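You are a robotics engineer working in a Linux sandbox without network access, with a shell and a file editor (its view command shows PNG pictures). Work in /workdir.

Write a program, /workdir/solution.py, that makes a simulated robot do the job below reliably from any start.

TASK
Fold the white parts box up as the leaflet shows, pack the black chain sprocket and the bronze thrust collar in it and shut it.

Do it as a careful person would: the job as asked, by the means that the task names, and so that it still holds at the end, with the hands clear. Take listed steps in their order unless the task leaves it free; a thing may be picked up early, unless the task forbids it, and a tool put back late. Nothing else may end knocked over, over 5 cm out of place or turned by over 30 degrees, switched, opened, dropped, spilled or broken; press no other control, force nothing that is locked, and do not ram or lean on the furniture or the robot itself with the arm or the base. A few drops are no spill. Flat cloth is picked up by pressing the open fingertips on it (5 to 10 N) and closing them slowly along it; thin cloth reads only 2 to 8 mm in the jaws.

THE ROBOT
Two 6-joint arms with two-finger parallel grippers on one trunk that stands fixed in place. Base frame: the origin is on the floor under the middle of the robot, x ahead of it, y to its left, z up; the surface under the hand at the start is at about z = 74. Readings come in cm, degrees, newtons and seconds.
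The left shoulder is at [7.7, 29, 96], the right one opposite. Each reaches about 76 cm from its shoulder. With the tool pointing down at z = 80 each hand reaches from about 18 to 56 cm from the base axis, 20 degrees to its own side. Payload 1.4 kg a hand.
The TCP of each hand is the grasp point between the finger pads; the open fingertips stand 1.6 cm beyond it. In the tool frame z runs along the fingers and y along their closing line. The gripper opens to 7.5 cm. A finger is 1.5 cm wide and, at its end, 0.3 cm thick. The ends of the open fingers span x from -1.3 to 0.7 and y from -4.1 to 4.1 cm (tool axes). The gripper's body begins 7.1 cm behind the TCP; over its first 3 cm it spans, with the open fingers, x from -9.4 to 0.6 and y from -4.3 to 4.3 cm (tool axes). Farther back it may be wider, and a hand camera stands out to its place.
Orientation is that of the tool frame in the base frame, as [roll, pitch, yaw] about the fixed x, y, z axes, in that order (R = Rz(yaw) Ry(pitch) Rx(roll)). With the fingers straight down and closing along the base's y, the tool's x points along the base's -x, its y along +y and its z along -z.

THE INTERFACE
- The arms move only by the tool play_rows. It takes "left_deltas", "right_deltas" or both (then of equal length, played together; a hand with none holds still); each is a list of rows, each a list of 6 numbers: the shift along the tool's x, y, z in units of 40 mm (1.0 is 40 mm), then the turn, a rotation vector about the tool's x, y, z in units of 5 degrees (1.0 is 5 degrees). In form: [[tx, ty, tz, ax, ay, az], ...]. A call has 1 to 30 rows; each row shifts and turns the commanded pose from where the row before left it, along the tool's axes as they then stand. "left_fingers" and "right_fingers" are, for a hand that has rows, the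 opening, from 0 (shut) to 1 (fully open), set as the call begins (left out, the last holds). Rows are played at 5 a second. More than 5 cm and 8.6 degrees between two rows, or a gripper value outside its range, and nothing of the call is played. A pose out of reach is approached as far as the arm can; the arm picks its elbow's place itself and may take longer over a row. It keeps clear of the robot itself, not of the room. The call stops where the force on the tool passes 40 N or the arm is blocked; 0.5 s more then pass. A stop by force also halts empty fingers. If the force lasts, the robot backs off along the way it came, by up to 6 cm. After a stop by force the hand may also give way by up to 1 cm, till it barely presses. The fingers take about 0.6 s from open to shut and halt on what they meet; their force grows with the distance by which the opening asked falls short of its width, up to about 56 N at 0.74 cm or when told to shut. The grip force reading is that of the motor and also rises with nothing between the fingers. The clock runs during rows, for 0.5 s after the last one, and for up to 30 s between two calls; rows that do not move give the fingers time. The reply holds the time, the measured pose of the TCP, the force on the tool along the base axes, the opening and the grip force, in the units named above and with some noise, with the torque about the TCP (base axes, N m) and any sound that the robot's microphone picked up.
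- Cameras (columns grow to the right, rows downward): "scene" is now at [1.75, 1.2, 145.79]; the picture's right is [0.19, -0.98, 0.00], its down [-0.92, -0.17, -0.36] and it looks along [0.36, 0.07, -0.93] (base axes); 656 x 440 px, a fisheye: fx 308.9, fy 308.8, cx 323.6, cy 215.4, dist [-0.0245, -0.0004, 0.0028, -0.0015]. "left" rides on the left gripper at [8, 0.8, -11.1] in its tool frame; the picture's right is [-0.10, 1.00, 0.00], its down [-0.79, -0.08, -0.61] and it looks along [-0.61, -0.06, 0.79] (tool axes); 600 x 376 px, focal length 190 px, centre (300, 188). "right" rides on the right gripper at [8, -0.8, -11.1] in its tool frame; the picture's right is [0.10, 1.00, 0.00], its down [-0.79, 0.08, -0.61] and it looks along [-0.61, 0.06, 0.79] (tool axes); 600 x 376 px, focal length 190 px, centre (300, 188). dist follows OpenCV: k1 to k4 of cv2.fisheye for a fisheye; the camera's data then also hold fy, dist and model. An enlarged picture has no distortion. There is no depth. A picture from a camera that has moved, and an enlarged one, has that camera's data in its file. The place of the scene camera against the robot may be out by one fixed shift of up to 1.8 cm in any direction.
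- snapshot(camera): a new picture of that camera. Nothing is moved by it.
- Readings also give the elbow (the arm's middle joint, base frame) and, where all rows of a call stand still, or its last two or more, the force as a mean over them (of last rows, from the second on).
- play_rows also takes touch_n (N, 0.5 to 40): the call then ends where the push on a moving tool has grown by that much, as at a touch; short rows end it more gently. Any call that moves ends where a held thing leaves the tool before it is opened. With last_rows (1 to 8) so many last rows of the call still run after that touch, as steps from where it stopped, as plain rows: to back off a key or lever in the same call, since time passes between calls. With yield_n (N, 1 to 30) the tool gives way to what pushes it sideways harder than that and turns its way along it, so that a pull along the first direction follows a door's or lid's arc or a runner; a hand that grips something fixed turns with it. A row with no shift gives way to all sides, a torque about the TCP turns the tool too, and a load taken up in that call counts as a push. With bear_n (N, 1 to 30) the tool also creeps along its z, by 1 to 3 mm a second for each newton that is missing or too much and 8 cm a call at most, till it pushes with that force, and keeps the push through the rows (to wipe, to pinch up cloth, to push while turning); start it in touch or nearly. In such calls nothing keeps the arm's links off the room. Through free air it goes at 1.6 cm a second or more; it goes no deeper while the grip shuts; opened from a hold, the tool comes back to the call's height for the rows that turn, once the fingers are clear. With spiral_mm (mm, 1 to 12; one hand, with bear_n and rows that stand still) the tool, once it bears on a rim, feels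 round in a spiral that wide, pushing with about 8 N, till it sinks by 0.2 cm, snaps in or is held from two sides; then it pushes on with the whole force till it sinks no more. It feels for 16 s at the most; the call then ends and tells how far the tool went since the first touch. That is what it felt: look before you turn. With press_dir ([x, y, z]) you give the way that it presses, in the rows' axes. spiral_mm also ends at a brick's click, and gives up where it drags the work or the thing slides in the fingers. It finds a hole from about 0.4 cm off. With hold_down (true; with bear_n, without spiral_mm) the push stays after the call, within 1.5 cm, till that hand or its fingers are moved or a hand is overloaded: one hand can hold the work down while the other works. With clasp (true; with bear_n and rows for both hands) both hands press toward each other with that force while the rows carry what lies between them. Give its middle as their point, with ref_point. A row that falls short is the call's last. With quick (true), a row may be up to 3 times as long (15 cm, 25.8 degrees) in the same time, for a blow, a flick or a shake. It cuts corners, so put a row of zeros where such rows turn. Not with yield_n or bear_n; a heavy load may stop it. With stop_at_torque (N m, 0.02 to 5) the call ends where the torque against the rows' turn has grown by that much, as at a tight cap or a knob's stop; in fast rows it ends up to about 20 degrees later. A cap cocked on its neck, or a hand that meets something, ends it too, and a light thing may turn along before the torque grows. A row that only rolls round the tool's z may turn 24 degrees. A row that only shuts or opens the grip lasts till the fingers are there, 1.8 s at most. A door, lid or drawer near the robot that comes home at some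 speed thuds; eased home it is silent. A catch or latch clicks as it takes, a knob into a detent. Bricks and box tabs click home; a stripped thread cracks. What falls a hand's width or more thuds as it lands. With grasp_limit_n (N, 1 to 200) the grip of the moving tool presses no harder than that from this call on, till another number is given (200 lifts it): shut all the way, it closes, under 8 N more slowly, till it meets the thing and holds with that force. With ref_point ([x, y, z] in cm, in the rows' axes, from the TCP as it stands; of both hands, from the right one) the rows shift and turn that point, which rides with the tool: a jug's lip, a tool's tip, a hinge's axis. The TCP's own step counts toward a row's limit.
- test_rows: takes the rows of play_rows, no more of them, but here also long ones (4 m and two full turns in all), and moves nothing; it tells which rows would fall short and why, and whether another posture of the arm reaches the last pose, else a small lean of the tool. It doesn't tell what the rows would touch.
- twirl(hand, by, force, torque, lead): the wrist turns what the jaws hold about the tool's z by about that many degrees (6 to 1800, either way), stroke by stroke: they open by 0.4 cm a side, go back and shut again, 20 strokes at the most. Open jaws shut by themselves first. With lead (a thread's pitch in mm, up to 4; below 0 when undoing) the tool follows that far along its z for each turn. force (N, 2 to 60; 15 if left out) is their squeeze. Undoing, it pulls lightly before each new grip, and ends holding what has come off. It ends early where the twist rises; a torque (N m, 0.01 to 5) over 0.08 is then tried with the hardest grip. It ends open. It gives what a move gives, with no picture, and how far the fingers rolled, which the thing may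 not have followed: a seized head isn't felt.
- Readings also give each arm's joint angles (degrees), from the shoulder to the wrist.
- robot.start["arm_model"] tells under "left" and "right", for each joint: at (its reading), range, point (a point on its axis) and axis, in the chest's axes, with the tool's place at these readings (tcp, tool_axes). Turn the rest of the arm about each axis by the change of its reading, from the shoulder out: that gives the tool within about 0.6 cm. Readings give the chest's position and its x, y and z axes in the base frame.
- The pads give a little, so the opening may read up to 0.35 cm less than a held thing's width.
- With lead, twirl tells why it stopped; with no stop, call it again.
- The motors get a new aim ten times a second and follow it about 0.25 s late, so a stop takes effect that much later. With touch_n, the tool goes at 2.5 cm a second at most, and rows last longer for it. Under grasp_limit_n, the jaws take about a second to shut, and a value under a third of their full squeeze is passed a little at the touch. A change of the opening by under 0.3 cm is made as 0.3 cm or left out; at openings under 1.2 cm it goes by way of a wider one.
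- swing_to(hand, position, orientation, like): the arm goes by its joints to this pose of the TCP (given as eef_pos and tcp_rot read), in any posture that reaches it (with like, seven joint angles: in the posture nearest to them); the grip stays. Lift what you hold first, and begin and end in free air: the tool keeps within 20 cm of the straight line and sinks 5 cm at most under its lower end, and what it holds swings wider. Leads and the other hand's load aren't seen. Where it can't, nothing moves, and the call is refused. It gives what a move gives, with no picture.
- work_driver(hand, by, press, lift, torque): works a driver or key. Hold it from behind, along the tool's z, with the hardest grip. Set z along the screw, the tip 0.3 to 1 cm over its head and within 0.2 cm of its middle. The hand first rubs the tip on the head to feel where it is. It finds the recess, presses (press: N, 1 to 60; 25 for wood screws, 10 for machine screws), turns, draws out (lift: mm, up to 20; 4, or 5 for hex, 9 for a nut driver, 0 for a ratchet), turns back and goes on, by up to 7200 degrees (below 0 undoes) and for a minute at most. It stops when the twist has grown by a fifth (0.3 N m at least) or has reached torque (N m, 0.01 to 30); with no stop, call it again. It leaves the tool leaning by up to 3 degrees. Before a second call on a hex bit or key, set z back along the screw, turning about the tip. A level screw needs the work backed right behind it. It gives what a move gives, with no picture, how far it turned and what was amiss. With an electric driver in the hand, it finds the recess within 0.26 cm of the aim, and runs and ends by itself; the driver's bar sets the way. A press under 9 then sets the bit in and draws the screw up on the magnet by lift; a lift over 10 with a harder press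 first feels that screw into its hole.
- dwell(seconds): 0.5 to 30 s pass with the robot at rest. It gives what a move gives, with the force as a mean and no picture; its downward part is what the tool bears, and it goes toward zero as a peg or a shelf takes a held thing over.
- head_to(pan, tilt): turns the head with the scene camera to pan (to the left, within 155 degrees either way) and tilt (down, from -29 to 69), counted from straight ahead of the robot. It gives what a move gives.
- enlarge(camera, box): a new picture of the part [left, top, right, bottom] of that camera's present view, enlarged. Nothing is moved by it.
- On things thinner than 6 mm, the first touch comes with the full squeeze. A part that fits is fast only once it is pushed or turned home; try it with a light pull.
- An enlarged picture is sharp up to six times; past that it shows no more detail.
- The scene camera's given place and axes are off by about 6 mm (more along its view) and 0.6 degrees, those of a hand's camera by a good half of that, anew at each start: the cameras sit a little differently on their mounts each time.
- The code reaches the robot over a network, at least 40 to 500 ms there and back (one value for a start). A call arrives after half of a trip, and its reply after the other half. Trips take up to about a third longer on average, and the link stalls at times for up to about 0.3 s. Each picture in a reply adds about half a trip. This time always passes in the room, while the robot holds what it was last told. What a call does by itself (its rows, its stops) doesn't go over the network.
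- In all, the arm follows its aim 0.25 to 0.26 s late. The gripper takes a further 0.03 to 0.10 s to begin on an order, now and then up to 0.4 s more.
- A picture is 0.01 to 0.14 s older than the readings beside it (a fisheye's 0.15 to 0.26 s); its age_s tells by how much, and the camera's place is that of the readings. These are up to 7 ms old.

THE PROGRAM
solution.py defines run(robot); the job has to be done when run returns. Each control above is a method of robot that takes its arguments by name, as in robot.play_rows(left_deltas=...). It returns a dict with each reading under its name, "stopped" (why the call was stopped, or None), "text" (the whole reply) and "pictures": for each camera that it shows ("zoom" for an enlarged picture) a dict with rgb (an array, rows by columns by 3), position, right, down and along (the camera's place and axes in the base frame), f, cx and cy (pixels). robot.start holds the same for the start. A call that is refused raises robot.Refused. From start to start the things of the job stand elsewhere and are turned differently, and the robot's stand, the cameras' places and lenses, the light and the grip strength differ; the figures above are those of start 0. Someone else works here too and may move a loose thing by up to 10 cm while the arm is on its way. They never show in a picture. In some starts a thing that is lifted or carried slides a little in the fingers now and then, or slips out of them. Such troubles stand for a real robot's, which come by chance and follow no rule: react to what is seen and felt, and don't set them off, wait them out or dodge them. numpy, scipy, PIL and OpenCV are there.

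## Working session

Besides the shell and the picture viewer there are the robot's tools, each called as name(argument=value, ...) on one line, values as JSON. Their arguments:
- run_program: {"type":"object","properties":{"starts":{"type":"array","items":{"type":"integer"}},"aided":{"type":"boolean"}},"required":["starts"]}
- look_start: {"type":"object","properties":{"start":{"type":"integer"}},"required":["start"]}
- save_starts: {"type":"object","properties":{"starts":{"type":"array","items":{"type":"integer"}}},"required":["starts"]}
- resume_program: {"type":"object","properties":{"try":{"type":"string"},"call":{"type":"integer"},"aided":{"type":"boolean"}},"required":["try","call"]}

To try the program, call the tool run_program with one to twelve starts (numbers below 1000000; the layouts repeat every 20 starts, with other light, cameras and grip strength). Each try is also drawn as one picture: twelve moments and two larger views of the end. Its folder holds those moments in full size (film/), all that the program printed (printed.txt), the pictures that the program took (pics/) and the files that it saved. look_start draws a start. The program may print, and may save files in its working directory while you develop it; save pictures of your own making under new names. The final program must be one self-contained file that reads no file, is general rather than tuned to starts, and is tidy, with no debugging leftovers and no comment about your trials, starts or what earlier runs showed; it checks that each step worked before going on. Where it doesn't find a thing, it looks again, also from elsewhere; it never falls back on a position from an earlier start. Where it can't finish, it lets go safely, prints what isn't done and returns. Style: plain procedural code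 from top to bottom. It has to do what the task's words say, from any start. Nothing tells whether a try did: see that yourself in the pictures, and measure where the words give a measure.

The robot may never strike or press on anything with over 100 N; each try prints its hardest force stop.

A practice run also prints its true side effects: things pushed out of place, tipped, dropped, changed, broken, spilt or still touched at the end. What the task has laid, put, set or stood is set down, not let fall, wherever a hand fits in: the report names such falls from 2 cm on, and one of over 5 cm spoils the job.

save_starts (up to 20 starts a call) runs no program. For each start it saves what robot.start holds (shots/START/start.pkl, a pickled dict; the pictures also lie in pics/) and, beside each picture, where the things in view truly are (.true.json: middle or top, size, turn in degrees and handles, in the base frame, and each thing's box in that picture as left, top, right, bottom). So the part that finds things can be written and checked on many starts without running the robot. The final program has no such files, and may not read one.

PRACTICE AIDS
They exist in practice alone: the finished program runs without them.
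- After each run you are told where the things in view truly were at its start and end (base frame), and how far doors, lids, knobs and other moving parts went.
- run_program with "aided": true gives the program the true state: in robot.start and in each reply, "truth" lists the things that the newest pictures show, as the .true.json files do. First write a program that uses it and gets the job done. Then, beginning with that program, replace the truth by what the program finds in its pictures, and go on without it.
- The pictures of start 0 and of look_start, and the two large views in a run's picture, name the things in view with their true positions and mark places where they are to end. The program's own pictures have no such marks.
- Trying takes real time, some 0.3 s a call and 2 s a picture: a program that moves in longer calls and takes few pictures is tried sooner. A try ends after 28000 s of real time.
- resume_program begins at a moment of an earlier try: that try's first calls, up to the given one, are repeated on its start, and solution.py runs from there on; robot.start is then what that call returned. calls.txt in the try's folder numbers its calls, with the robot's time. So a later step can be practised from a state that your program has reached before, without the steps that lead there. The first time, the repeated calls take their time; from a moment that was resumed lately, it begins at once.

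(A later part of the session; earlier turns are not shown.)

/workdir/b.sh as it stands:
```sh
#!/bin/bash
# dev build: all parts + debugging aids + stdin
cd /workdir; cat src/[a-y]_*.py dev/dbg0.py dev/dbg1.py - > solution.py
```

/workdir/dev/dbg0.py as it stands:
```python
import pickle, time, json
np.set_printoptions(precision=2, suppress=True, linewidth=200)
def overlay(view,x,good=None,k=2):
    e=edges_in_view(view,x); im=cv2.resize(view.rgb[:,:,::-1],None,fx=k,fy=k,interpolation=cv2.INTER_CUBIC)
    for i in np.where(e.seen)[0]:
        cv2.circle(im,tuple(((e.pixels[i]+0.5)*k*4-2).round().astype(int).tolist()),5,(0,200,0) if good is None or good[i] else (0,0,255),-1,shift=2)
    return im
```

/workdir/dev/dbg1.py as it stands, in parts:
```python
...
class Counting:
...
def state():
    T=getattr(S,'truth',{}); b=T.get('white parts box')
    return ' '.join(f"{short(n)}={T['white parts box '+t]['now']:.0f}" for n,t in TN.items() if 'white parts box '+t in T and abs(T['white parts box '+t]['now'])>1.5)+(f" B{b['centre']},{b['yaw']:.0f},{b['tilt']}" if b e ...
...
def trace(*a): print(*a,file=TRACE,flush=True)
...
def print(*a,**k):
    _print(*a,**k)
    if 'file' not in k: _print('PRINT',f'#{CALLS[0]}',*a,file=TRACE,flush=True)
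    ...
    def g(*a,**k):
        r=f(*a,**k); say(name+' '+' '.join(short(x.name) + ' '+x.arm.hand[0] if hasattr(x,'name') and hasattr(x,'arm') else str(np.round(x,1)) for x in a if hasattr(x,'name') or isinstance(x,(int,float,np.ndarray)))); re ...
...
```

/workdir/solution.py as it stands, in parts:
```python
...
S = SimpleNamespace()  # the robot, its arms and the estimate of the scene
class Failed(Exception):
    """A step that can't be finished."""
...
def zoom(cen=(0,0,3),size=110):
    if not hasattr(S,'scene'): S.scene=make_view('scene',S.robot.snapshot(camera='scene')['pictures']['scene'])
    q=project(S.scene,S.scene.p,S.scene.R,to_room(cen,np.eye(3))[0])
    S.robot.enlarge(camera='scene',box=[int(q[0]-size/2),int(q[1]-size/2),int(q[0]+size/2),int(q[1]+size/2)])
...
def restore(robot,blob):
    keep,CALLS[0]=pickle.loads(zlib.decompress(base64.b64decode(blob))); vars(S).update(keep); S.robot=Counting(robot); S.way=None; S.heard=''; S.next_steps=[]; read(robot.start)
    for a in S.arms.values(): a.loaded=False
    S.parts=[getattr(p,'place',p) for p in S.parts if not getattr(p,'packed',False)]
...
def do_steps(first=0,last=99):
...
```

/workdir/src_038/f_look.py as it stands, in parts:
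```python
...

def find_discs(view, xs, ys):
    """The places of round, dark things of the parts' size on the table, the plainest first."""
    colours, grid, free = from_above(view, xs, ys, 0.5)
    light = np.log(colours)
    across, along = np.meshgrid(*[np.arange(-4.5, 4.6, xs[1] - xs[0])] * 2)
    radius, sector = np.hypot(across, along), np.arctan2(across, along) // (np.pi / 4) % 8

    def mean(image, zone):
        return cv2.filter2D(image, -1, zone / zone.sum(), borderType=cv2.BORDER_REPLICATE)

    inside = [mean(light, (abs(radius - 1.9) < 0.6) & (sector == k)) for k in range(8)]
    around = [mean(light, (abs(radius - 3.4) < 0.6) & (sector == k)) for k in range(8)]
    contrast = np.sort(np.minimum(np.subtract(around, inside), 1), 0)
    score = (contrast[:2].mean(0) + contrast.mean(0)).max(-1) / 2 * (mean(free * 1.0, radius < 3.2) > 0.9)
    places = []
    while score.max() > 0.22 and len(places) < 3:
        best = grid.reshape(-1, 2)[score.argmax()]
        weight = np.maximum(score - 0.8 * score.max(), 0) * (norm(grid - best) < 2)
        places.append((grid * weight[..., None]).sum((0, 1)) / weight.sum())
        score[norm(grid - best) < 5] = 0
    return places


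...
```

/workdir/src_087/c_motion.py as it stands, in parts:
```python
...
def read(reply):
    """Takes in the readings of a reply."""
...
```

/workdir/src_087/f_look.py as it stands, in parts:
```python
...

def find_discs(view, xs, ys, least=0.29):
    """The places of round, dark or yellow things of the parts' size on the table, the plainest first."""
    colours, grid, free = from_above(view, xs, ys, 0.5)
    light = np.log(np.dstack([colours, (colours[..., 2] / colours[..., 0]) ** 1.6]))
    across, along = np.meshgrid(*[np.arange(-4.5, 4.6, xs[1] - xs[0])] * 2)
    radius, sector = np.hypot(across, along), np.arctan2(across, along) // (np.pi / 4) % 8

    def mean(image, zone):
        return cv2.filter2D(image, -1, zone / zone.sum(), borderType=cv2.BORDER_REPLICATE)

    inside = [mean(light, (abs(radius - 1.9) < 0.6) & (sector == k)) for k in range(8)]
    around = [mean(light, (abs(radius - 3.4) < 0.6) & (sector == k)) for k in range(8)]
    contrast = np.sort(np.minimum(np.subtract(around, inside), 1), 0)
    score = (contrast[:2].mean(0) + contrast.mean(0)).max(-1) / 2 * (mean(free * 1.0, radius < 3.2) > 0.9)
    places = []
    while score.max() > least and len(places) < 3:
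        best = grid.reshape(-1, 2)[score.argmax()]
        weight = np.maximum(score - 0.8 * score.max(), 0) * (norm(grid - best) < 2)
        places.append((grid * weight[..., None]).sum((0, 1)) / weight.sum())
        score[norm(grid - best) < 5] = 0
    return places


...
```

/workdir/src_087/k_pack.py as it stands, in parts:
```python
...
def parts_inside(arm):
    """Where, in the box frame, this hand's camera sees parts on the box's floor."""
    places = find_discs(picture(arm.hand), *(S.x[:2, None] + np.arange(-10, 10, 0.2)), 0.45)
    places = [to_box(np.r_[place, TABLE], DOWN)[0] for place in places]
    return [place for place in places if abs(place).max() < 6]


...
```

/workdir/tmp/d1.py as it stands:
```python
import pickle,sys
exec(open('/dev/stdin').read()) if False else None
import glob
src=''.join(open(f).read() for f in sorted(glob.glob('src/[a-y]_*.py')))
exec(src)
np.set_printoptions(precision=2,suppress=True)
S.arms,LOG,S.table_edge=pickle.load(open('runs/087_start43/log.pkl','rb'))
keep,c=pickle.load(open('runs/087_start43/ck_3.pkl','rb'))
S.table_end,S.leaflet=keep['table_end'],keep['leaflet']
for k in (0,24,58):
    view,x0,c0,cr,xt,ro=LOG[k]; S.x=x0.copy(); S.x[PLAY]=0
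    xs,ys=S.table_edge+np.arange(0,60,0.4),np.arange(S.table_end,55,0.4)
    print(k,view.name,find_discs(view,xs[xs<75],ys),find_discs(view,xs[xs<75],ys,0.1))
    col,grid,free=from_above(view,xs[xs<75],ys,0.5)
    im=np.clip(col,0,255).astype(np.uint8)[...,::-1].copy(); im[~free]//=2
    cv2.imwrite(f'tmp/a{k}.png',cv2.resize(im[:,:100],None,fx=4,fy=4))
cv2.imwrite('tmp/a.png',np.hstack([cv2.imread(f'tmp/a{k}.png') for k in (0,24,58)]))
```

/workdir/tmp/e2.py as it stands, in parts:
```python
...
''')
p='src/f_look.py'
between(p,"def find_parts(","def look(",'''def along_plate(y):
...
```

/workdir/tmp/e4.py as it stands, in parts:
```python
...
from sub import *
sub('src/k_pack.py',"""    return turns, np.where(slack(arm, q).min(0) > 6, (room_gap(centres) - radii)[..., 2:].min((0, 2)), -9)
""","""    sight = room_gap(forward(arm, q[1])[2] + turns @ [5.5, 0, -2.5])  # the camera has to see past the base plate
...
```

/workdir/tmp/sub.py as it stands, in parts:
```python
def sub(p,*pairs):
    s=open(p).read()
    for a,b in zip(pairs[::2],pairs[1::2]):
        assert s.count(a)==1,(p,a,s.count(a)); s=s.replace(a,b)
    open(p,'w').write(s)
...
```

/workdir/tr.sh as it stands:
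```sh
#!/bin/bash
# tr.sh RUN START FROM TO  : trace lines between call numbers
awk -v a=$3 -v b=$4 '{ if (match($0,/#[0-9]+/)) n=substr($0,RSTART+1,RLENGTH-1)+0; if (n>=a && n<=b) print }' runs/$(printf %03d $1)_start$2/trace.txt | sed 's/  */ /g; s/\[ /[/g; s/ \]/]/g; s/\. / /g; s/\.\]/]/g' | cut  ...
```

View /workdir/tmp/a.png

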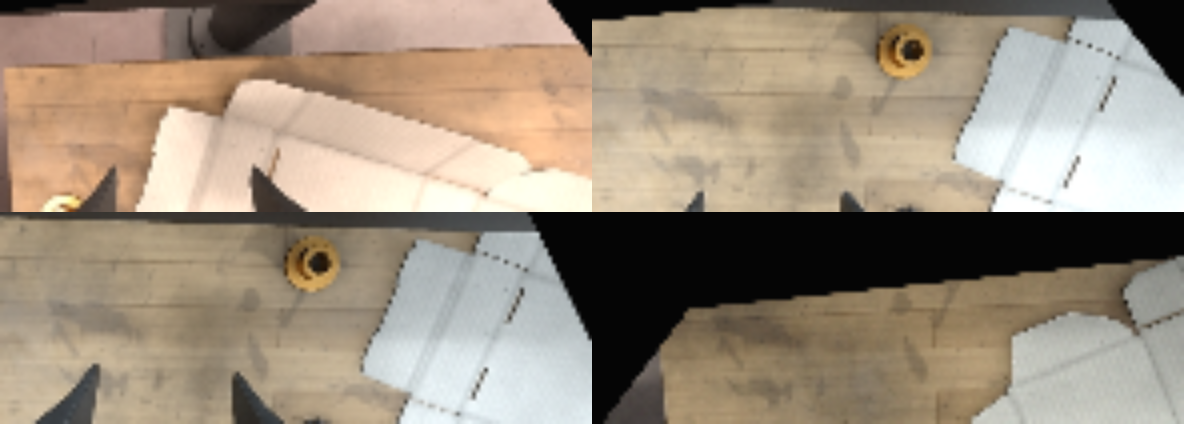

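```bash
cd /workdir; export OMP_NUM_THREADS=1; python3 - <<'E'
import sys; sys.path.insert(0,'tmp')
from sub import *
sub('src/f_look.py','def find_discs(view, xs, ys, least=0.29):','def find_discs(view, xs, ys):',
'''    light = np.log(np.dstack([colours, (colours[..., 2] / colours[..., 0]) ** 1.6]))
''','''    light = np.dstack([np.log(colours), np.log(colours) @ [3, -6, 3]])  # the last is low on bronze, dull or glinting
''','score.max() > least and','score.max() > 0.42 and')
sub('src/k_pack.py','np.arange(-10, 10, 0.2)), 0.45)','np.arange(-10, 10, 0.2)))')
E
python3 tmp/d1.py 2>&1 | head -3; sed -i 's/,find_discs(view,xs\[xs<75\],ys,0.1)//' tmp/d1.py; python3 tmp/d1.py; ./tr.sh 87 49 316 350 210; echo; ./tr.sh 87 48 300 400 210 | grep -A32 "CHECKPOINT 7"
```

```text
Traceback (most recent call last):
  File "/workdir/tmp/d1.py", line 13, in <module>
    print(k,view.name,find_discs(view,xs[xs<75],ys),find_discs(view,xs[xs<75],ys,0.1))
0 scene [array([24.62, -0.56]), array([ 41.29, -19.66])]
24 scene [array([ 50.12, -27.21]), array([ 35.83, -33.28])]
58 scene [array([ 50.14, -27.12]), array([ 35.85, -33.21])]
 look 38 #316 l ok=True 173/0.97 dpose [-1.9 0] 0.1 {} 0.5s s-=75 e--=85 e-+=86 s+=75 e+-=86 e++=86 B[42.0, 32.7, 74.2],-27,0
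== 681 #316 fold_ear s-=75 e--=85 e-+=86 s+=75 e+-=86 e++=86 B[42.0, 32.7, 74.2],-27,0
== 681 #316 CHECKPOINT 7 s-=75 e--=85 e-+=86 s+=75 e+-=86 e++=86 B[42.0, 32.7, 74.2],-27,0
#317 travel:9 l [8 -0 9] d [0.2 -0 -0] F [6 4 -1] op 7.50 g 0 inner=20 s-=75 e--=85 e-+=86 s+=75 e+-=86 e++=86 B[42.0, 32.7, 74.2],-27,0
 look 39 #318 l ok=True 156/0.84 dpose [-1.8 0] 0.1 {} 0.1s inner=20 s-=75 e--=85 e-+=86 s+=75 e+-=86 e++=86 B[42.0, 32.7, 74.2],-27,0
#319 carry:4 l [8 -0 3.2] d [0.2 -0.2 0.6] F [-0 1 2] op 7.50 g 0 inner=20 s-=75 e--=85 e-+=86 s+=75 e+-=86 e++=86 B[42.0, 32.7, 74.2],-27,0
#320 carry:5 l [8 -0 3.2] d [0.1 -0.3 0.5] F [2 0 4] op 0.22 g 51 inner=20 s-=75 e--=85 e-+=86 s+=90 e+-=86 e++=86 B[42.4, 32.3, 74.1],-27,0
#321 carry:9 l [8 0 3.2] d [-0.2 -0.8 0.8] F [-6 3 0] op 0.22 g 51 inner=20 s-=75 e--=85 e-+=86 s+=90 e+-=86 e++=86 B[37.3, 5.5, 74.2],-12,1
#322 carry:10 l [8 0 3.2] d [-0.1 -0.8 0.9] F [-5 3 1] op 4.00 g 0 inner=20 s-=75 e--=85 e-+=86 s+=75 e+-=86 e++=86 B[37.2, 5.5, 74.2],-12,0
== 699 #322 carry [35 6 -0.2] inner=20 s-=75 e--=85 e-+=86 s+=75 e+-=86 e++=86 B[37.2, 5.5, 74.2],-12,0
#323 shift_box:23 l [8 0 9] d [-0.1 -0.6 0.2] F [-0 1 -3] op 4.00 g 0 inner=20 s-=75 e--=85 e-+=86 s+=75 e+-=86 e++=86 B[37.2, 5.5, 74.2],-12,0
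 look 40 #324 l ok=True 194/0.87 dpose [-2 0.1] 0.3 {} 0.3s inner=20 s-=75 e--=85 e-+=86 s+=75 e+-=86 e++=86 B[37.2, 5.5, 74.2],-12,0
#325 park:3 l [-9 27.1 23.1] d [-0.2 0.1 0.5] F [3 1 2] op 4.00 g 0 inner=20 s-=75 e--=85 e-+=86 s+=75 e++=86 B[37.2, 5.5, 74.2],-12,0
#326 travel:9 r [-0 -15 10] d [-0.4 -0.2 -0.1] F [-2 -4 0] op 7.50 g 0 inner=20 s-=75 e--=85 e-+=86 s+=75 e+-=86 e++=86 B[37.2, 5.5, 74.2],-12,0
 look 41 #327 r ok=True 234/0.95 dpose [-2.1 0] 0.2 {} 0.1s inner=20 s-=75 e--=85 e-+=86 s+=75 e+-=86 e++=86 B[37.2, 5.5, 74.2],-12,0
#328 travel:9 l [-0 5.6 9.5] d [-0.1 -0.2 0.3] F [1 0 2] op 7.50 g 0 inner=20 s-=75 e--=85 e-+=86 s+=75 e+-=86 e++=86 B[37.2, 5.5, 74.2],-12,0
 look 42 #329 l ok=True 139/0.95 dpose [-2.1 -0] 0.2 {} 0.1s inner=20 s-=75 e--=85 e-+=86 s+=75 e+-=86 e++=86 B[37.2, 5.5, 74.2],-12,0
#330 touch_down:2 l [-0 5.6 7.3] d [-0.1 -0.2 0.4] F [-0 1 2] op 7.50 g 0 inner=20 s-=75 e--=85 e-+=86 s+=75 e+-=86 e++=86 B[37.2, 5.5, 74.2],-12,0
#331 touch_down:3 l [-0 5.6 6.3] d [-0.3 -0.2 -0] F [1 1 7] op 7.47 g 0 inner=20 s-=76 e--=85 e-+=85 s+=75 e+-=86 e++=86 B[37.2, 5.5, 74.1],-12,0
#332 hold_sides:6 l [-0 5.6 6] d [-0.4 -0.1 -0.1] F [-0 -0 14] op 6.60 g 0 inner=20 s-=78 e--=85 e-+=85 s+=76 e+-=86 e++=85 B[37.2, 5.5, 74.1],-12,0
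#333 hold_sides:6 l [-0 5.6 5.7] d [-0.4 0 -0] F [0 0 14] op 5.83 g 0 inner=20 s-=81 e--=85 e-+=84 s+=79 e+-=86 e++=84 B[37.2, 5.5, 74.1],-12,0
#334 hold_sides:6 l [-0 5.6 5.4] d [-0.4 0.1 -0] F [-1 2 15] op 5.12 g 0 inner=20 s-=84 e--=85 e-+=83 s+=81 e+-=86 e++=84 B[37.2, 5.5, 74.1],-12,0
#335 raise_front:5 r [-0 -22.3 5.2] d [-0.3 -0.1 -0.2] F [-0 1 3] op 0.00 g 39 inner=20 s-=84 e--=85 e-+=84 s+=81 e+-=86 e++=84 B[37.2, 5.5, 74.1],-12,0
#336 raise_front:6 r [-0 -18.3 0.2] d [0.3 -0.6 0.3] F [-2 -7 8] op 0.00 g 40 inner=20 s-=84 e--=85 e-+=84 s+=81 e+-=86 e++=84 B[37.2, 5.5, 74.1],-12,0
#337 raise_front:8 r [-5.6 -9.2 9.1] d [-0.2 -1 -0.7] F [-1 -4 -1] op 0.00 g 39 front=62 top=4 inner=25 back=6 s-=84 e--=85 e-+=91 s+=81 e+-=86 e++=90 B[37.1, 5.5, 75.0],-12,6
#338 raise_front:10 r [-5.6 -10.1 8.3] d [-0.4 -0.6 -0.5] F [-1 -1 2] op 2.48 g 0 front=66 top=4 inner=25 back=6 s-=84 e--=86 e-+=91 s+=81 e+-=86 e++=90 B[37.1, 5.5, 74.9],-12,6
#339 raise_front:10 r [-5.6 -11.1 7.5] d [-0.5 -0.4 -0.3] F [-0 -1 3] op 4.99 g 0 front=67 top=4 inner=25 back=6 s-=84 e--=86 e-+=91 s+=81 e+-=86 e++=90 B[37.1, 5.5, 74.9],-12,6
#340 roll_over:9 r [-5.6 -7.4 7] d [-0.5 -1.3 -0.5] F [-3 -11 4] op 4.96 g 0 front=92 top=10 inner=28 back=4 s-=84 e--=116 e-+=90 s+=81 e+-=105 e++=89 B[37.1, 5.6, 74.7],-13,4
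#341 roll_over:9 r [-5.6 -6.4 5.7] d [-1.1 -1.7 -0.3] F [-4 -8 6] op 5.55 g 0 front=92 top=13 inner=32 s-=85 e--=122 e-+=99 s+=82 e+-=107 e++=86 B[37.1, 6.6, 74.1],-14,0
#342 roll_over:9 r [-5.6 -6.3 4.3] d [-1 -0.8 1] F [-4 -8 9] op 6.04 g 0 front=91 top=15 inner=36 s-=87 e--=109 e-+=114 s+=83 e+-=98 e++=95 B[37.4, 7.9, 74.1],-15,0
#343 roll_over:9 r [-5.6 -6.6 3.4] d [-0.7 -0.3 1.9] F [-2 -7 12] op 5.77 g 1 front=91 top=35 inner=36 s-=88 e--=108 e-+=114 s+=83 e+-=98 e++=95 B[37.4, 7.9, 74.1],-15,0
#344 roll_over:9 r [-5.6 -6.9 3] d [-0.7 0.3 2.3] F [-3 -5 12] op 5.18 g 1 front=91 top=56 inner=35 s-=88 e--=103 e-+=114 s+=84 e+-=97 e++=95 B[37.4, 7.9, 74.1],-15,0
#345 roll_over:9 r [-5.6 -7 2.9] d [-0.7 0.7 2.7] F [-3 -5 13] op 4.59 g 1 front=91 top=57 inner=34 s-=88 e--=95 e-+=114 s+=84 e+-=97 e++=96 B[37.4, 7.9, 74.1],-15,0
#346 roll_over:9 r [-5.6 -7 2.8] d [-0.7 1.2 3.1] F [-3 -4 14] op 3.63 g 1 front=90 top=58 inner=34 s-=88 e--=90 e-+=115 s+=84 e+-=97 e++=96 B[37.4, 7.9, 74.1],-15,0
#347 snap_tabs:4 r [-5.6 -7.4 2.6] d [-0.8 1.5 3.6] F [1 -3 14] op 0.00 g 2 front=71 top=69 inner=31 s-=88 e--=88 e-+=115 s+=84 e+-=87 e++=96 B[37.4, 7.9, 74.1],-15,0
#348 snap_tabs:8 r [4.8 -7.4 6] d [-1.1 -1.8 -0.7] F [-0 -3 15] op 0.00 g 0 front=6 top=105 inner=35 s-=89 e--=86 e-+=117 s+=85 e+-=83 e++=97 B[37.4, 8.0, 74.1],-15,0
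#349 snap_tabs:8 r [4.8 -7.4 6] d [-1.1 -1.8 -0.7] F [-0 -4 15] op 1.49 g 0 top=113 inner=35 s-=89 e--=86 e-+=118 s+=86 e+-=84 e++=97 B[37.4, 8.0, 74.1],-15,0
#350 snap_tabs:8 r [4.8 -7.4 6] d [-1.8 -1.7 -1.1] F [-2 -5 21] op 0.00 g 20 front=4 top=110 inner=34 s-=92 e--=86 e-+=117 s+=92 e+-=86 e++=86 B[37.4, 8.0, 74.1],-15,0
```

```bash
cd /workdir; cat > tmp/seq4.py <<'E'
import re,glob,sys
for d in sorted(sum([glob.glob(f'runs/{int(r):03d}_start*') for r in sys.argv[1:]],[])):
    L=open(d+'/trace.txt').read().split('\n')
    i=[k for k,l in enumerate(L) if 'raise_front:8' in l]
    if not i: continue
    i=i[0]; g=lambda l,n:(re.search(r' '+re.escape(n)+r'=(-?\d+)',l) or [0,'--'])[1]
    B=lambda l:(re.search(r'B\[([^\]]*)\],(-?\d+),(\d+)',l) or [0,'0,0,0','0','-'])
    F=lambda l:re.search(r'F \[([^\]]*)\]',l).group(1).replace('.','').split()
    D=lambda l:re.search(r' d \[([^\]]*)\]',l).group(1).split()
    h=[l for l in L[:i] if 'hold_sides' in l][-1]; r=[l for l in L[i:] if 'roll_over:9' in l][:7]
    s=f"{d[5:]:12} {L[i].split()[2]} s {g(h,'s-')}/{g(h,'s+')} e {g(h,'e--')}/{g(h,'e+-')} | f{g(L[i],'front')} i{g(L[i],'inner')} t{B(L[i])[3]} "
    for l in r[:4]: s+=f"| f{g(l,'front')} r{g(l,'top')}+{g(l,'inner')} e{g(l,'e--')}/{g(l,'e+-')} t{B(l)[3]} Fy{F(l)[1]} "
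    s+=' dz '+' '.join(D(l)[2] for l in r[2:])
    print(s)
E
python3 tmp/seq4.py 83 87
```

```text
083_start21  r s 91/83 e 85/86 | f62 i35 t1 | f90 r6+32 e90/90 t1 Fy-5 | f91 r20+48 e91/92 t0 Fy-5 | f90 r42+52 e91/94 t0 Fy-4 | f90 r46+64 e90/94 t0 Fy-2  dz 0.3 0.4 0.3 0.1 0.1
083_start22  r s 92/79 e 86/86 | f64 i32 t2 | f90 r9+34 e90/91 t1 Fy-5 | f90 r30+43 e90/94 t0 Fy-5 | f90 r28+64 e90/94 t0 Fy-6 | f90 r25+76 e90/93 t0 Fy-4  dz 0.5 1.2 1. 1. 1.
083_start23  r s 87/87 e 86/86 | f65 i33 t2 | f90 r10+35 e90/90 t1 Fy-6 | f90 r29+45 e90/90 t0 Fy-5 | f90 r46+52 e91/91 t0 Fy-3 | f89 r63+56 e90/90 t0 Fy-1  dz 0. -0.1 -0.4 -0.3 -0.2
083_start25  r s 91/87 e 86/86 | f64 i37 t0 | f90 r7+34 e90/90 t0 Fy-5 | f90 r22+51 e90/90 t0 Fy-4 | f90 r42+56 e90/90 t0 Fy-1 | f90 r52+67 e90/91 t0 Fy-1  dz 0.1 -0. -0.5 -0.2 -0.2
083_start27  r s 87/87 e 86/86 | f66 i33 t2 | f90 r10+35 e90/90 t1 Fy-5 | f90 r27+46 e90/90 t0 Fy-5 | f90 r47+48 e90/91 t0 Fy-2 | f90 r60+55 e90/92 t0 Fy-1  dz 0.2 -0.1 -0.3 -0.4 -0.4
083_start28  r s 88/82 e 86/86 | f63 i35 t1 | f90 r7+32 e90/91 t0 Fy-4 | f90 r15+49 e90/91 t0 Fy-4 | f90 r28+66 e90/93 t0 Fy-5 | f90 r29+88 e90/92 t0 Fy-3  dz 0.4 0.1 0.4 0.5 0.2
083_start31  r s 89/88 e 85/86 | f52 i38 t0 | f85 r6+32 e89/89 t0 Fy-4 | f90 r12+42 e90/90 t0 Fy-2 | f90 r15+71 e90/90 t0 Fy-1 | f90 r14+97 e90/90 t0 Fy-1  dz 0.6 0.7 1.4 1.9 2.3
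083_start32  r s 91/85 e 86/86 | f63 i34 t1 | f90 r8+32 e90/90 t1 Fy-4 | f90 r22+47 e90/91 t0 Fy-4 | f90 r42+52 e90/92 t0 Fy-2 | f90 r58+56 e90/93 t0 Fy-1  dz 0.2 0.1 -0.1 -0.3 -0.2
083_start34  r s 89/85 e 85/86 | f65 i34 t2 | f90 r8+34 e90/90 t1 Fy-5 | f90 r24+45 e90/91 t0 Fy-5 | f90 r47+46 e91/93 t0 Fy-4 | f89 r58+54 e90/93 t0 Fy-3  dz 0.3 0.2 0.1 -0.1 -0.2
083_start36  r s 92/78 e 86/86 | f67 i32 t3 | f90 r10+36 e90/92 t1 Fy-5 | f90 r25+48 e90/94 t0 Fy-5 | f90 r18+72 e90/93 t0 Fy-5 | f90 r17+82 e90/92 t0 Fy-3  dz 0.5 1.1 1.4 1.4 0.9
083_start37  r s 87/85 e 86/86 | f68 i32 t2 | f90 r10+35 e90/90 t1 Fy-6 | f90 r29+44 e90/92 t0 Fy-5 | f90 r50+48 e91/94 t0 Fy-4 | f90 r59+55 e90/93 t0 Fy-2  dz -0. 0.1 -0. -0.2 -0.3
083_start38  l s 84/86 e 86/85 | f61 i36 t2 | f90 r7+34 e90/90 t1 Fy-4 | f91 r23+48 e92/92 t0 Fy-4 | f90 r45+53 e94/92 t0 Fy-3 | f90 r48+65 e94/92 t0 Fy0  dz 0. 0.3 0.2 0. 0.1
087_start40  r s 88/86 e 86/86 | f62 i34 t2 | f90 r8+33 e90/90 t1 Fy-5 | f90 r20+48 e90/90 t0 Fy-3 | f90 r41+52 e90/91 t0 Fy-3 | f90 r56+57 e90/91 t0 Fy-2  dz 0.4 0.3 0. -0.2 -0.3
087_start41  r s 86/85 e 85/86 | f65 i33 t2 | f90 r9+34 e90/90 t1 Fy-6 | f90 r23+46 e90/91 t0 Fy-4 | f90 r38+54 e91/92 t0 Fy-3 | f90 r47+67 e90/92 t0 Fy-2  dz 0.4 0.1 -0.3 -0.2 -0.1
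087_start42  r s 89/85 e 86/86 | f64 i33 t1 | f90 r9+34 e90/90 t0 Fy-5 | f90 r26+45 e90/91 t0 Fy-4 | f90 r50+46 e90/93 t0 Fy-2 | f90 r60+52 e90/94 t0 Fy-1  dz 0.2 0.2 -0. -0.2 -0.1
087_start43  r s 87/84 e 85/86 | f63 i33 t2 | f90 r9+33 e90/90 t1 Fy-5 | f90 r27+45 e91/92 t0 Fy-5 | f90 r46+50 e91/93 t0 Fy-3 | f90 r54+58 e90/93 t0 Fy-1  dz 0.2 0.3 0. -0.1 -0.
087_start44  r s 89/86 e 86/85 | f66 i33 t2 | f90 r10+36 e90/90 t1 Fy-6 | f90 r30+45 e90/90 t0 Fy-4 | f90 r50+46 e90/92 t0 Fy-4 | f90 r65+52 e90/93 t0 Fy-3  dz 0.3 -0. -0.2 -0.3 -0.2
087_start45  r s 89/87 e 86/86 | f63 i37 t1 | f90 r8+34 e90/90 t0 Fy-5 | f90 r22+49 e90/90 t0 Fy-6 | f90 r43+54 e90/90 t0 Fy-3 | f90 r57+58 e90/91 t0 Fy-3  dz 0.3 0.2 -0.2 -0.3 -0.3
087_start46  r s 87/85 e 86/86 | f64 i34 t2 | f90 r8+33 e90/90 t1 Fy-5 | f90 r25+46 e90/92 t0 Fy-5 | f90 r48+49 e90/94 t0 Fy-3 | f90 r55+58 e90/94 t0 Fy-2  dz 0.1 0.2 -0.2 -0.2 -0.1
087_start47  r s 87/87 e 86/84 | f67 i33 t2 | f90 r10+36 e90/90 t1 Fy-8 | f90 r29+44 e90/90 t0 Fy-4 | f90 r49+46 e90/90 t0 Fy-3 | f90 r59+55 e90/90 t0 Fy-1  dz 0.3 0.1 -0.4 -0.4 -0.4
087_start48  r s 89/84 e 85/86 | f64 i32 t4 | f90 r8+32 e90/91 t3 Fy-5 | f91 r21+43 e91/92 t0 Fy-5 | f90 r47+44 e91/94 t0 Fy-3 | f90 r52+54 e90/95 t0 Fy-1  dz 0.3 0.6 0.4 0.2 0.1
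087_start49  r s 84/81 e 85/86 | f62 i25 t6 | f92 r10+28 e116/105 t4 Fy-11 | f92 r13+32 e122/107 t0 Fy-8 | f91 r15+36 e109/98 t0 Fy-8 | f91 r35+36 e108/98 t0 Fy-7  dz 1. 1.9 2.3 2.7 3.1
087_start50  r s 89/87 e 85/86 | f63 i36 t0 | f90 r8+33 e90/90 t0 Fy-5 | f90 r22+49 e90/90 t0 Fy-4 | f90 r42+54 e90/91 t0 Fy-4 | f90 r59+56 e90/92 t0 Fy-1  dz 0.2 0.1 -0. -0.2 -0.2
087_start58  l s 86/87 e 85/85 | f61 i36 t3 | f90 r8+34 e90/90 t2 Fy-4 | f90 r20+49 e90/90 t0 Fy-3 | f90 r38+58 e91/90 t0 Fy-1 | f90 r52+64 e92/90 t0 Fy-0  dz 0.2 0.2 -0.1 -0.2 -0.1
```

```bash
cd /workdir; export OMP_NUM_THREADS=1; cat tmp/run_from.py; cat tmp/run_all.py; (python3 ck.py 87:49:7; echo "FIRST=7; RETRY=False; AIDED=False"; cat <<'E'
_play2=play
def play(arm,aims,**k):
    _play2(arm,aims,**k)
    f=sys._getframe(2)
    if f.f_code.co_name in('raise_front','roll_over'):
        S.robot.snapshot(camera='left'); zoom((0,-4,3),100)
def snap_tabs(way): raise Failed('stop')
def run(robot):
    restore(robot,BLOBS[0] if 'BLOBS' in globals() else BLOB)
    try: do_steps(7,8)
    except Failed as e: print(e)
E
) | ./b.sh; grep -n "^BLOB" solution.py | cut -c1-60; cat ck.py
```

```text
def run(robot):
    def body():
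        restore(robot,pick(robot)); do_steps(FIRST)
    finish(body)
def run(robot):
    global RETRY, AIDED
    RETRY=True; AIDED=False
    finish(lambda:(begin(robot),do_steps(0,99)))
1899:BLOBS={681.1: b'eJzEvHk0lt/bN0yZM4WiUAhJKhFR2ichlGTIkFD
# usage: ck.py RUN:START:tag ...  -> prints BLOBS (time -> blob) for embedding
import sys,glob,zlib,base64,pickle
out={}
for a in sys.argv[1:]:
    r,s,t=a.split(':'); f=glob.glob(f'runs/{int(r):03d}_*start{s}*/**/ck_{t}.pkl',recursive=True)
    f=[x for x in f if f'start{s}/' in x or f'start{s}_' in x][0]; b=open(f,'rb').read(); keep,call=pickle.loads(b)
    out[keep['time']]=base64.b64encode(zlib.compress(b)); print('call',call,f,file=sys.stderr)
print('BLOBS=%r'%out); print("def pick(robot): return BLOBS[min(BLOBS,key=lambda t:abs(t-robot.start['time_s']))]")call 316 runs/087_start49/ck_7.pkl
```

resume_program(try="087_start49", call=316, aided=true)

```text
start 49: the program crashed; ended at 682 s after 0 calls; force stops 0; side effects: none; picture: runs/088_start49/film.png
truly, at the start (base frame, cm): white parts box middle [32.4, 17.6, 74.1], turned 30.0 degrees; black chain sprocket middle [61.4, -4.3, 74.8], turned 59.0 degrees; white parts box inside top [32.4, 17.7, 74.3], turned 30.0 degrees; bronze thrust collar middle [49.8, -3.9, 74.8], turned 116.0 degrees; white parts box back wall middle [27.2, 26.5, 74.1], turned to -0.0 degrees (shut 90.0, open 0.0); white parts box right back ear middle [36.2, 31.7, 74.1], turned to 0.0 degrees (shut 90.0, open 0.0); white parts box right side middle [41.4, 22.8, 74.1], turned to -0.0 degrees (shut 90.0, open 0.0); white parts box left front ear middle [28.7, 3.4, 74.1], turned to -0.0 degrees (shut 90.0, open 0.0); white parts box left back ear middle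 [18.3, 21.1, 74.1], turned to 0.0 degrees (shut 90.0, open 0.0); white parts box left side middle [23.5, 12.3, 74.1], turned to -0.0 degrees (shut 90.0, open 0.0); white parts box lid middle [22.2, 35.1, 74.1], turned to -0.0 degrees (shut 90.0, open 0.0); white parts box inner wall middle [40.8, 3.3, 74.1], turned to -0.0 degrees (shut 90.0, open 0.0); white parts box front wall middle [37.7, 8.6, 74.1], turned to -0.0 degrees (shut 90.0, open 0.0); white parts box right lid wing middle [30.0, 40.1, 74.1], turned to 0.0 degrees (shut 90.0, open 0.0); white parts box wall top middle [39.3, 5.9, 74.1], turned to -0.0 degrees (shut 90.0, open 0.0); white parts box right front ear middle [46.6, 14.0, 74.1], turned to -0.0 degrees (shut 90.0, open 0.0)
truly, at the end (base frame, cm): white parts box middle [42.0, 32.7, 74.2], turned -27.0 degrees; black chain sprocket middle [36.3, -27.9, 74.8], turned 36.0 degrees; white parts box inside top [42.1, 32.9, 74.3], turned -27.0 degrees; bronze thrust collar middle [51.6, -20.2, 74.8], turned 96.0 degrees; white parts box right back ear middle [50.4, 36.9, 77.6], turned to 85.7 degrees (shut 90.0, open 0.0); white parts box back wall middle [46.8, 42.0, 74.1], turned to -0.0 degrees (shut 90.0, open 0.0); white parts box right side middle [49.5, 28.9, 76.8], turned to 74.8 degrees (shut 90.0, open 0.0); white parts box left back ear middle [40.5, 41.9, 77.6], turned to 85.8 degrees (shut 90.0, open 0.0); white parts box right lid wing middle [59.7, 46.9, 74.2], turned to 0.1 degrees (shut 90.0, open 0.0); white parts box lid middle [51.2, 50.9, 74.1], turned to 0.0 degrees (shut 90.0, open 0.0); white parts box right front ear middle [43.6, 23.5, 77.6], turned to 85.7 degrees (shut 90.0, open 0.0); box leaflet middle [72.0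, 37.1, 87.3], turned -103.0 degrees; white parts box left side middle [34.6, 36.5, 76.8], turned to 75.3 degrees (shut 90.0, open 0.0); white parts box left lid wing middle [43.1, 55.3, 74.2], turned to 0.0 degrees (shut 90.0, open 0.0); white parts box left front ear middle [33.7, 28.5, 77.6], turned to 85.3 degrees (shut 90.0, open 0.0); white parts box front wall middle [37.3, 23.4, 74.1], turned to -0.0 degrees (shut 90.0, open 0.0)
truly, parts that move: white parts box back wall turns from 90 (shut) to 0 (open) degrees: -0 at the start, -2.9 to 0.3 on the way, -0 at the end; white parts box right back ear turns from 90 (shut) to 0 (open) degrees: 0 at the start, 0 to 146.5 on the way, 85.7 at the end; white parts box right side turns from 90 (shut) to 0 (open) degrees: -0 at the start, -0 to 126.1 on the way, 74.8 at the end; white parts box left front ear turns from 90 (shut) to 0 (open) degrees: -0 at the start, -0 to 146.2 on the way, 85.3 at the end; white parts box left back ear turns from 90 (shut) to 0 (open) degrees: 0 at the start, 0 to 146.8 on the way, 85.8 at the end; white parts box left side turns from 90 (shut) to 0 (open) degrees: -0 at the start, -0 to 127.1 on the way, 75.3 at the end; white parts box lid turns from 90 (shut) to 0 (open) degrees: -0 at the start, -0.1 to 3.4 on the way, 0 at the end; white parts box inner wall turns from 90 (shut) to 0 (open) degrees: -0 at the start, -0 to 43.1 on the way, 20.5 at the end
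Traceback (most recent call last):
  File "solution.py", line 1910, in run
    restore(robot,BLOBS[0] if 'BLOBS' in globals() else BLOB)
                  ~~~~~^^^
KeyError: 0
```

```bash
cd /workdir; sed -i "s/restore(robot,BLOBS\[0\] if 'BLOBS' in globals() else BLOB)/restore(robot,pick(robot))/" solution.py
```

```text
(no output)
```

resume_program(try="087_start49", call=316, aided=true)

```text
start 49: the program ran to its end; ended at 727 s after 23 calls; force stops 1, the hardest at 40 N; side effects: order box right back ear is still touched; order box left back ear is still touched; picture: runs/089_start49/film.png
truly, at the start (base frame, cm): white parts box middle [32.4, 17.6, 74.1], turned 30.0 degrees; black chain sprocket middle [61.4, -4.3, 74.8], turned 59.0 degrees; white parts box inside top [32.4, 17.7, 74.3], turned 30.0 degrees; bronze thrust collar middle [49.8, -3.9, 74.8], turned 116.0 degrees; white parts box back wall middle [27.2, 26.5, 74.1], turned to -0.0 degrees (shut 90.0, open 0.0); white parts box right back ear middle [36.2, 31.7, 74.1], turned to 0.0 degrees (shut 90.0, open 0.0); white parts box right side middle [41.4, 22.8, 74.1], turned to -0.0 degrees (shut 90.0, open 0.0); white parts box left front ear middle [28.7, 3.4, 74.1], turned to -0.0 degrees (shut 90.0, open 0.0); white parts box left back ear middle [18.3, 21.1, 74.1], turned to 0.0 degrees (shut 90.0, open 0.0); white parts box left side middle [23.5, 12.3, 74.1], turned to -0.0 degrees (shut 90.0, open 0.0); white parts box lid middle [22.2, 35.1, 74.1], turned to -0.0 degrees (shut 90.0, open 0.0); white parts box inner wall middle [40.8, 3.3, 74.1], turned to -0.0 degrees (shut 90.0, open 0.0); white parts box front wall middle [37.7, 8.6, 74.1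], turned to -0.0 degrees (shut 90.0, open 0.0); white parts box right lid wing middle [30.0, 40.1, 74.1], turned to 0.0 degrees (shut 90.0, open 0.0); white parts box wall top middle [39.3, 5.9, 74.1], turned to -0.0 degrees (shut 90.0, open 0.0); white parts box right front ear middle [46.6, 14.0, 74.1], turned to -0.0 degrees (shut 90.0, open 0.0)
truly, at the end (base frame, cm): white parts box middle [37.2, 5.8, 74.1], turned -11.0 degrees; black chain sprocket middle [36.3, -27.9, 74.8], turned 36.0 degrees; white parts box inside top [37.3, 6.0, 74.3], turned -11.0 degrees; bronze thrust collar middle [51.6, -20.2, 74.8], turned 96.0 degrees; white parts box inner wall middle [34.0, -10.2, 75.2], turned to 22.0 degrees (shut 90.0, open 0.0); white parts box left back ear middle [33.8, 14.1, 77.2], turned to 88.6 degrees (shut 90.0, open 0.0); white parts box wall top middle [34.6, -7.4, 74.2], turned to 1.2 degrees (shut 90.0, open 0.0); white parts box right back ear middle [43.8, 12.1, 77.3], turned to 88.2 degrees (shut 90.0, open 0.0); white parts box back wall middle [39.3, 16.0, 74.2], turned to 0.0 degrees (shut 90.0, open 0.0); white parts box front wall middle [35.2, -4.4, 74.2], turned to 0.0 degrees (shut 90.0, open 0.0); white parts box left side middle [29.4, 7.4, 76.9], turned to 83.8 degrees (shut 90.0, open 0.0); white parts box right side middle [45.2, 4.2, 76.9], turned to 81.0 degrees (shut 90.0, open 0.0); white parts box left front ear middle [30.8, -0.6, 77.2], turned to 85.0 degrees (shut 90.0, open 0.0); white parts box right front ear middle [40.8, -2.6, 77.3], turned to 85.6 degrees (shut 90.0, open 0.0); white parts box lid middle [41.2, 25.8, 74.2], turned to -0.0 degrees (shut 90.0, open 0.0); white parts box left lid wing middle [32.2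, 27.9, 74.2], turned to 0.1 degrees (shut 90.0, open 0.0)
truly, parts that move: white parts box back wall turns from 90 (shut) to 0 (open) degrees: -0 at the start, -0 to 0.2 on the way, 0 at the end; white parts box right back ear turns from 90 (shut) to 0 (open) degrees: 0 at the start, 0 to 88.2 on the way, 88.2 at the end; white parts box right side turns from 90 (shut) to 0 (open) degrees: -0 at the start, -0 to 90.1 on the way, 81 at the end; white parts box left front ear turns from 90 (shut) to 0 (open) degrees: -0 at the start, -0 to 85.3 on the way, 85 at the end; white parts box left back ear turns from 90 (shut) to 0 (open) degrees: 0 at the start, 0 to 88.6 on the way, 88.6 at the end; white parts box left side turns from 90 (shut) to 0 (open) degrees: -0 at the start, -0 to 84.2 on the way, 83.8 at the end; white parts box lid turns from 90 (shut) to 0 (open) degrees: -0 at the start, -0 to -0 on the way, -0 at the end; white parts box inner wall turns from 90 (shut) to 0 (open) degrees: -0 at the start, -0 to 22 on the way, 22 at the end
the right hand stopped short: stopped in row 9 (right hand): the force on the tool passed its limit at 40 N (the readings are from after the stop); the commanded pose is now the measured one
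```

```bash
cd /workdir; ./tr.sh 89 49 330 350 210; ls runs/089_start49/pics; grep -h "raise_front:6" runs/08[37]*/trace.txt | sed 's/  */ /g; s/\[ /[/g' | cut -c1-90
```

```text
#330 play:1 l [-0 5.6 7.3] d [0 -0.2 0.4] F [1 2 2] op 7.50 g 0 inner=20 s-=75 e--=85 e-+=86 s+=75 e+-=86 e++=86 B[37.3, 5.5, 74.2],-12,0
#331 play:1 l [-0 5.6 6.3] d [-0.5 -0.2 -0] F [-0 0 7] op 7.47 g 0 inner=20 s-=76 e--=85 e-+=86 s+=75 e+-=86 e++=86 B[37.2, 5.6, 74.1],-11,0
#332 play:1 l [-0 5.6 6] d [-0.5 -0.1 -0] F [0 1 13] op 6.60 g 0 inner=20 s-=78 e--=85 e-+=85 s+=76 e+-=86 e++=85 B[37.2, 5.6, 74.1],-11,0
#333 play:1 l [-0 5.6 5.7] d [-0.6 0 -0.1] F [-1 1 15] op 5.83 g 0 inner=20 s-=81 e--=85 e-+=84 s+=79 e+-=86 e++=84 B[37.2, 5.6, 74.1],-11,0
#334 play:1 l [-0 5.6 5.4] d [-0.6 0 0] F [1 2 15] op 5.12 g 0 inner=20 s-=84 e--=85 e-+=84 s+=81 e+-=86 e++=85 B[37.2, 5.6, 74.1],-11,0
#335 play:1 r [-0 -22.3 5.2] d [-0.4 -0.1 -0.2] F [-0 2 3] op 0.00 g 37 inner=20 s-=84 e--=85 e-+=85 s+=81 e+-=86 e++=85 B[37.2, 5.5, 74.1],-11,0
 >> stopped in row 9 (right hand): the force on the tool passed its limit at 40 N (the readings are from after the stop); the commanded pose is now the measured one
#339 play:1 r [0 -18.6 0.8] d [0 0 0] F [2 2 -0] op 0.00 g 0 STOP inner=22 s-=84 e--=85 e-+=88 s+=81 e+-=86 e++=88 B[37.2, 5.8, 74.1],-11,0
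PRINT #339 the right hand stopped short: stopped in row 9 (right hand): the force on the tool passed its limit at 40 N (the readings are from after the stop); the commanded pose is now the measured one
367_left.json
367_left.png
369_left.json
369_left.png
375_left.json
375_left.png
378_right.json
378_right.png
380_left.json
380_left.png
388_left.json
388_left.png
389_scene.json
389_scene.png
390_zoom.json
390_zoom.png
#307 raise_front:6 r [0. -18.2 0.2] d [0.2 -0. 0.1] F [-2. -2. 3.] op 0.00 g 37 inner=22 s
#313 raise_front:6 r [0. -18.2 0.2] d [-0. -0. 0.2] F [-1. -0. 2.] op 0.00 g 40 inner=21 s
#315 raise_front:6 r [0. -18.1 0.2] d [-0.2 -0.2 0. ] F [1. -3. 4.] op 0.00 g 45 inner=21 
#303 raise_front:6 r [0. -18.1 0.3] d [0.1 -0.8 0.1] F [1. -6. 7.] op 0.00 g 45 inner=23 s
#294 raise_front:6 r [0. -18.2 0.2] d [0.1 0.1 -0. ] F [-2. -2. 3.] op 0.00 g 44 inner=21 
#329 raise_front:6 r [-0. -18.2 0.2] d [0.1 -0.1 0.2] F [0. -1. 2.] op 0.00 g 42 inner=22 
#328 raise_front:6 r [0. -18.3 0.2] d [-0.1 0.1 0.1] F [1. -1. 2.] op 0.00 g 46 inner=21 s
#314 raise_front:6 r [-0. -18.2 0.2] d [-0. 0. 0.1] F [3. -1. -1.] op 0.00 g 39 inner=21 s
#273 raise_front:6 r [-0. -18.1 0.2] d [-0.1 -0. 0. ] F [-2. -2. 3.] op 0.00 g 34 inner=22
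#318 raise_front:6 r [-0. -18.2 0.2] d [-0.2 -0.1 0.1] F [1. -1. 2.] op 0.00 g 42 inner=21
#295 raise_front:6 r [-0. -18.2 0.2] d [-0.2 -0. -0.1] F [1. -2. 2.] op 0.00 g 39 inner=21
#297 raise_front:6 l [-0. -18.2 0.2] d [0.2 -0.9 -0. ] F [-2. -5. -1.] op 0.00 g 42 inner=
#313 raise_front:6 r [0. -18.1 0.2] d [0.1 0. 0.2] F [-3. -2. 3.] op 0.00 g 38 inner=21 s-
#319 raise_front:6 r [0. -18.1 0.3] d [0.1 -0. 0.1] F [-2. -3. 3.] op 0.00 g 38 inner=22 s
#282 raise_front:6 r [0. -18.2 0.2] d [-0.3 0.1 0.2] F [-0. -2. 2.] op 0.00 g 44 inner=20 
#339 raise_front:6 r [0. -18.2 0.2] d [-0. -0.3 0.1] F [1. -2. 1.] op 0.00 g 42 inner=20 s
#314 raise_front:6 r [-0. -18.2 0.2] d [0.2 -0.1 0.1] F [-4. -3. 5.] op 0.00 g 38 inner=22
#316 raise_front:6 r [0. -18.1 0.3] d [-0.1 -0. 0.1] F [0. -2. 4.] op 0.00 g 40 inner=22 s
#333 raise_front:6 r [0. -18.1 0.2] d [-0.1 -0.3 -0. ] F [-1. -0. 2.] op 0.00 g 42 inner=2
#320 raise_front:6 r [0. -18.2 0.2] d [0.1 0.1 0.1] F [-1. -2. 2.] op 0.00 g 40 inner=21 s
#304 raise_front:6 r [-0. -18.2 0.2] d [0. -0.2 0.2] F [2. -3. 0.] op 0.00 g 43 inner=21 s
#336 raise_front:6 r [-0. -18.3 0.2] d [0.3 -0.6 0.3] F [-2. -7. 8.] op 0.00 g 40 inner=20
#416 raise_front:6 r [-2. -11.3 5.7] d [0. -0.1 0.3] F [-4. -3. 2.] op 0.00 g 40 front=24 
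#484 raise_front:6 r [-1.4 -11.9 5.2] d [0.1 -0.1 0.4] F [-4. -3. 2.] op 0.00 g 39 front=1
#299 raise_front:6 r [-0. -18.2 0.2] d [0.1 -0.1 0. ] F [1. -2. 2.] op 0.00 g 34 inner=21 
#360 raise_front:6 l [-0. -18.2 0.2] d [0.3 -0.2 0. ] F [-3. -3. -3.] op 0.00 g 43 inner=2
```

```bash
cd /workdir; export OMP_NUM_THREADS=1; (python3 ck.py 87:49:7; cat <<'E'
def run(robot):
    restore(robot,pick(robot)); S.x[:3]=37.1,5.6,-0.22
    S.robot.snapshot(camera='left'); S.robot.snapshot(camera='right'); zoom((0,-4,3),100)
    print(state())
E
) | ./b.sh
```

```text
call 316 runs/087_start49/ck_7.pkl
```

resume_program(try="087_start49", call=340, aided=true)

```text
start 49: the program ran to its end; ended at 738 s after 4 calls; force stops 1, the hardest at 40 N; side effects: order box right back ear is still touched; order box left back ear is still touched; picture: runs/090_start49/film.png
truly, at the start (base frame, cm): white parts box middle [32.4, 17.6, 74.1], turned 30.0 degrees; black chain sprocket middle [61.4, -4.3, 74.8], turned 59.0 degrees; white parts box inside top [32.4, 17.7, 74.3], turned 30.0 degrees; bronze thrust collar middle [49.8, -3.9, 74.8], turned 116.0 degrees; white parts box back wall middle [27.2, 26.5, 74.1], turned to -0.0 degrees (shut 90.0, open 0.0); white parts box right back ear middle [36.2, 31.7, 74.1], turned to 0.0 degrees (shut 90.0, open 0.0); white parts box right side middle [41.4, 22.8, 74.1], turned to -0.0 degrees (shut 90.0, open 0.0); white parts box left front ear middle [28.7, 3.4, 74.1], turned to -0.0 degrees (shut 90.0, open 0.0); white parts box left back ear middle [18.3, 21.1, 74.1], turned to 0.0 degrees (shut 90.0, open 0.0); white parts box left side middle [23.5, 12.3, 74.1], turned to -0.0 degrees (shut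 90.0, open 0.0); white parts box lid middle [22.2, 35.1, 74.1], turned to -0.0 degrees (shut 90.0, open 0.0); white parts box inner wall middle [40.8, 3.3, 74.1], turned to -0.0 degrees (shut 90.0, open 0.0); white parts box front wall middle [37.7, 8.6, 74.1], turned to -0.0 degrees (shut 90.0, open 0.0); white parts box right lid wing middle [30.0, 40.1, 74.1], turned to 0.0 degrees (shut 90.0, open 0.0); white parts box wall top middle [39.3, 5.9, 74.1], turned to -0.0 degrees (shut 90.0, open 0.0); white parts box right front ear middle [46.6, 14.0, 74.1], turned to -0.0 degrees (shut 90.0, open 0.0)
truly, at the end (base frame, cm): white parts box middle [37.2, 5.5, 74.1], turned -12.0 degrees; black chain sprocket middle [36.3, -27.9, 74.8], turned 36.0 degrees; white parts box inside top [37.2, 5.7, 74.3], turned -12.0 degrees; bronze thrust collar middle [51.6, -20.2, 74.8], turned 96.0 degrees; white parts box left back ear middle [33.8, 14.0, 77.2], turned to 84.7 degrees (shut 90.0, open 0.0); white parts box left front ear middle [30.7, -0.9, 77.2], turned to 85.1 degrees (shut 90.0, open 0.0); white parts box right back ear middle [43.9, 11.9, 77.3], turned to 84.8 degrees (shut 90.0, open 0.0); white parts box back wall middle [39.3, 15.7, 74.2], turned to 0.0 degrees (shut 90.0, open 0.0); white parts box front wall middle [35.1, -4.7, 74.2], turned to 0.0 degrees (shut 90.0, open 0.0); white parts box left side middle [29.4, 7.1, 76.9], turned to 83.5 degrees (shut 90.0, open 0.0); white parts box wall top middle [34.5, -7.7, 74.2], turned to 0.1 degrees (shut 90.0, open 0.0); white parts box right side middle [45.2, 3.9, 76.9], turned to 80.5 degrees (shut 90.0, open 0.0); white parts box inner wall middle [33.9, -10.6, 75.1], turned to 20.5 degrees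 (shut 90.0, open 0.0); white parts box right front ear middle [40.8, -2.9, 77.3], turned to 85.6 degrees (shut 90.0, open 0.0); white parts box lid middle [41.3, 25.4, 74.2], turned to -0.0 degrees (shut 90.0, open 0.0); white parts box left lid wing middle [32.3, 27.6, 74.2], turned to 0.0 degrees (shut 90.0, open 0.0)
truly, parts that move: white parts box back wall turns from 90 (shut) to 0 (open) degrees: -0 at the start, -0 to 0.3 on the way, 0 at the end; white parts box right back ear turns from 90 (shut) to 0 (open) degrees: 0 at the start, 0 to 85.7 on the way, 84.8 at the end; white parts box right side turns from 90 (shut) to 0 (open) degrees: -0 at the start, -0 to 90.3 on the way, 80.5 at the end; white parts box left front ear turns from 90 (shut) to 0 (open) degrees: -0 at the start, -0 to 85.3 on the way, 85.1 at the end; white parts box left back ear turns from 90 (shut) to 0 (open) degrees: 0 at the start, 0 to 85.8 on the way, 84.7 at the end; white parts box left side turns from 90 (shut) to 0 (open) degrees: -0 at the start, -0 to 84.1 on the way, 83.5 at the end; white parts box lid turns from 90 (shut) to 0 (open) degrees: -0 at the start, -0 to -0 on the way, -0 at the end; white parts box inner wall turns from 90 (shut) to 0 (open) degrees: -0 at the start, -0 to 20.5 on the way, 20.5 at the end
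inner=20 s-=84 e--=85 e-+=85 s+=80 e+-=86 e++=85 B[37.2, 5.5, 74.1],-12,0
```

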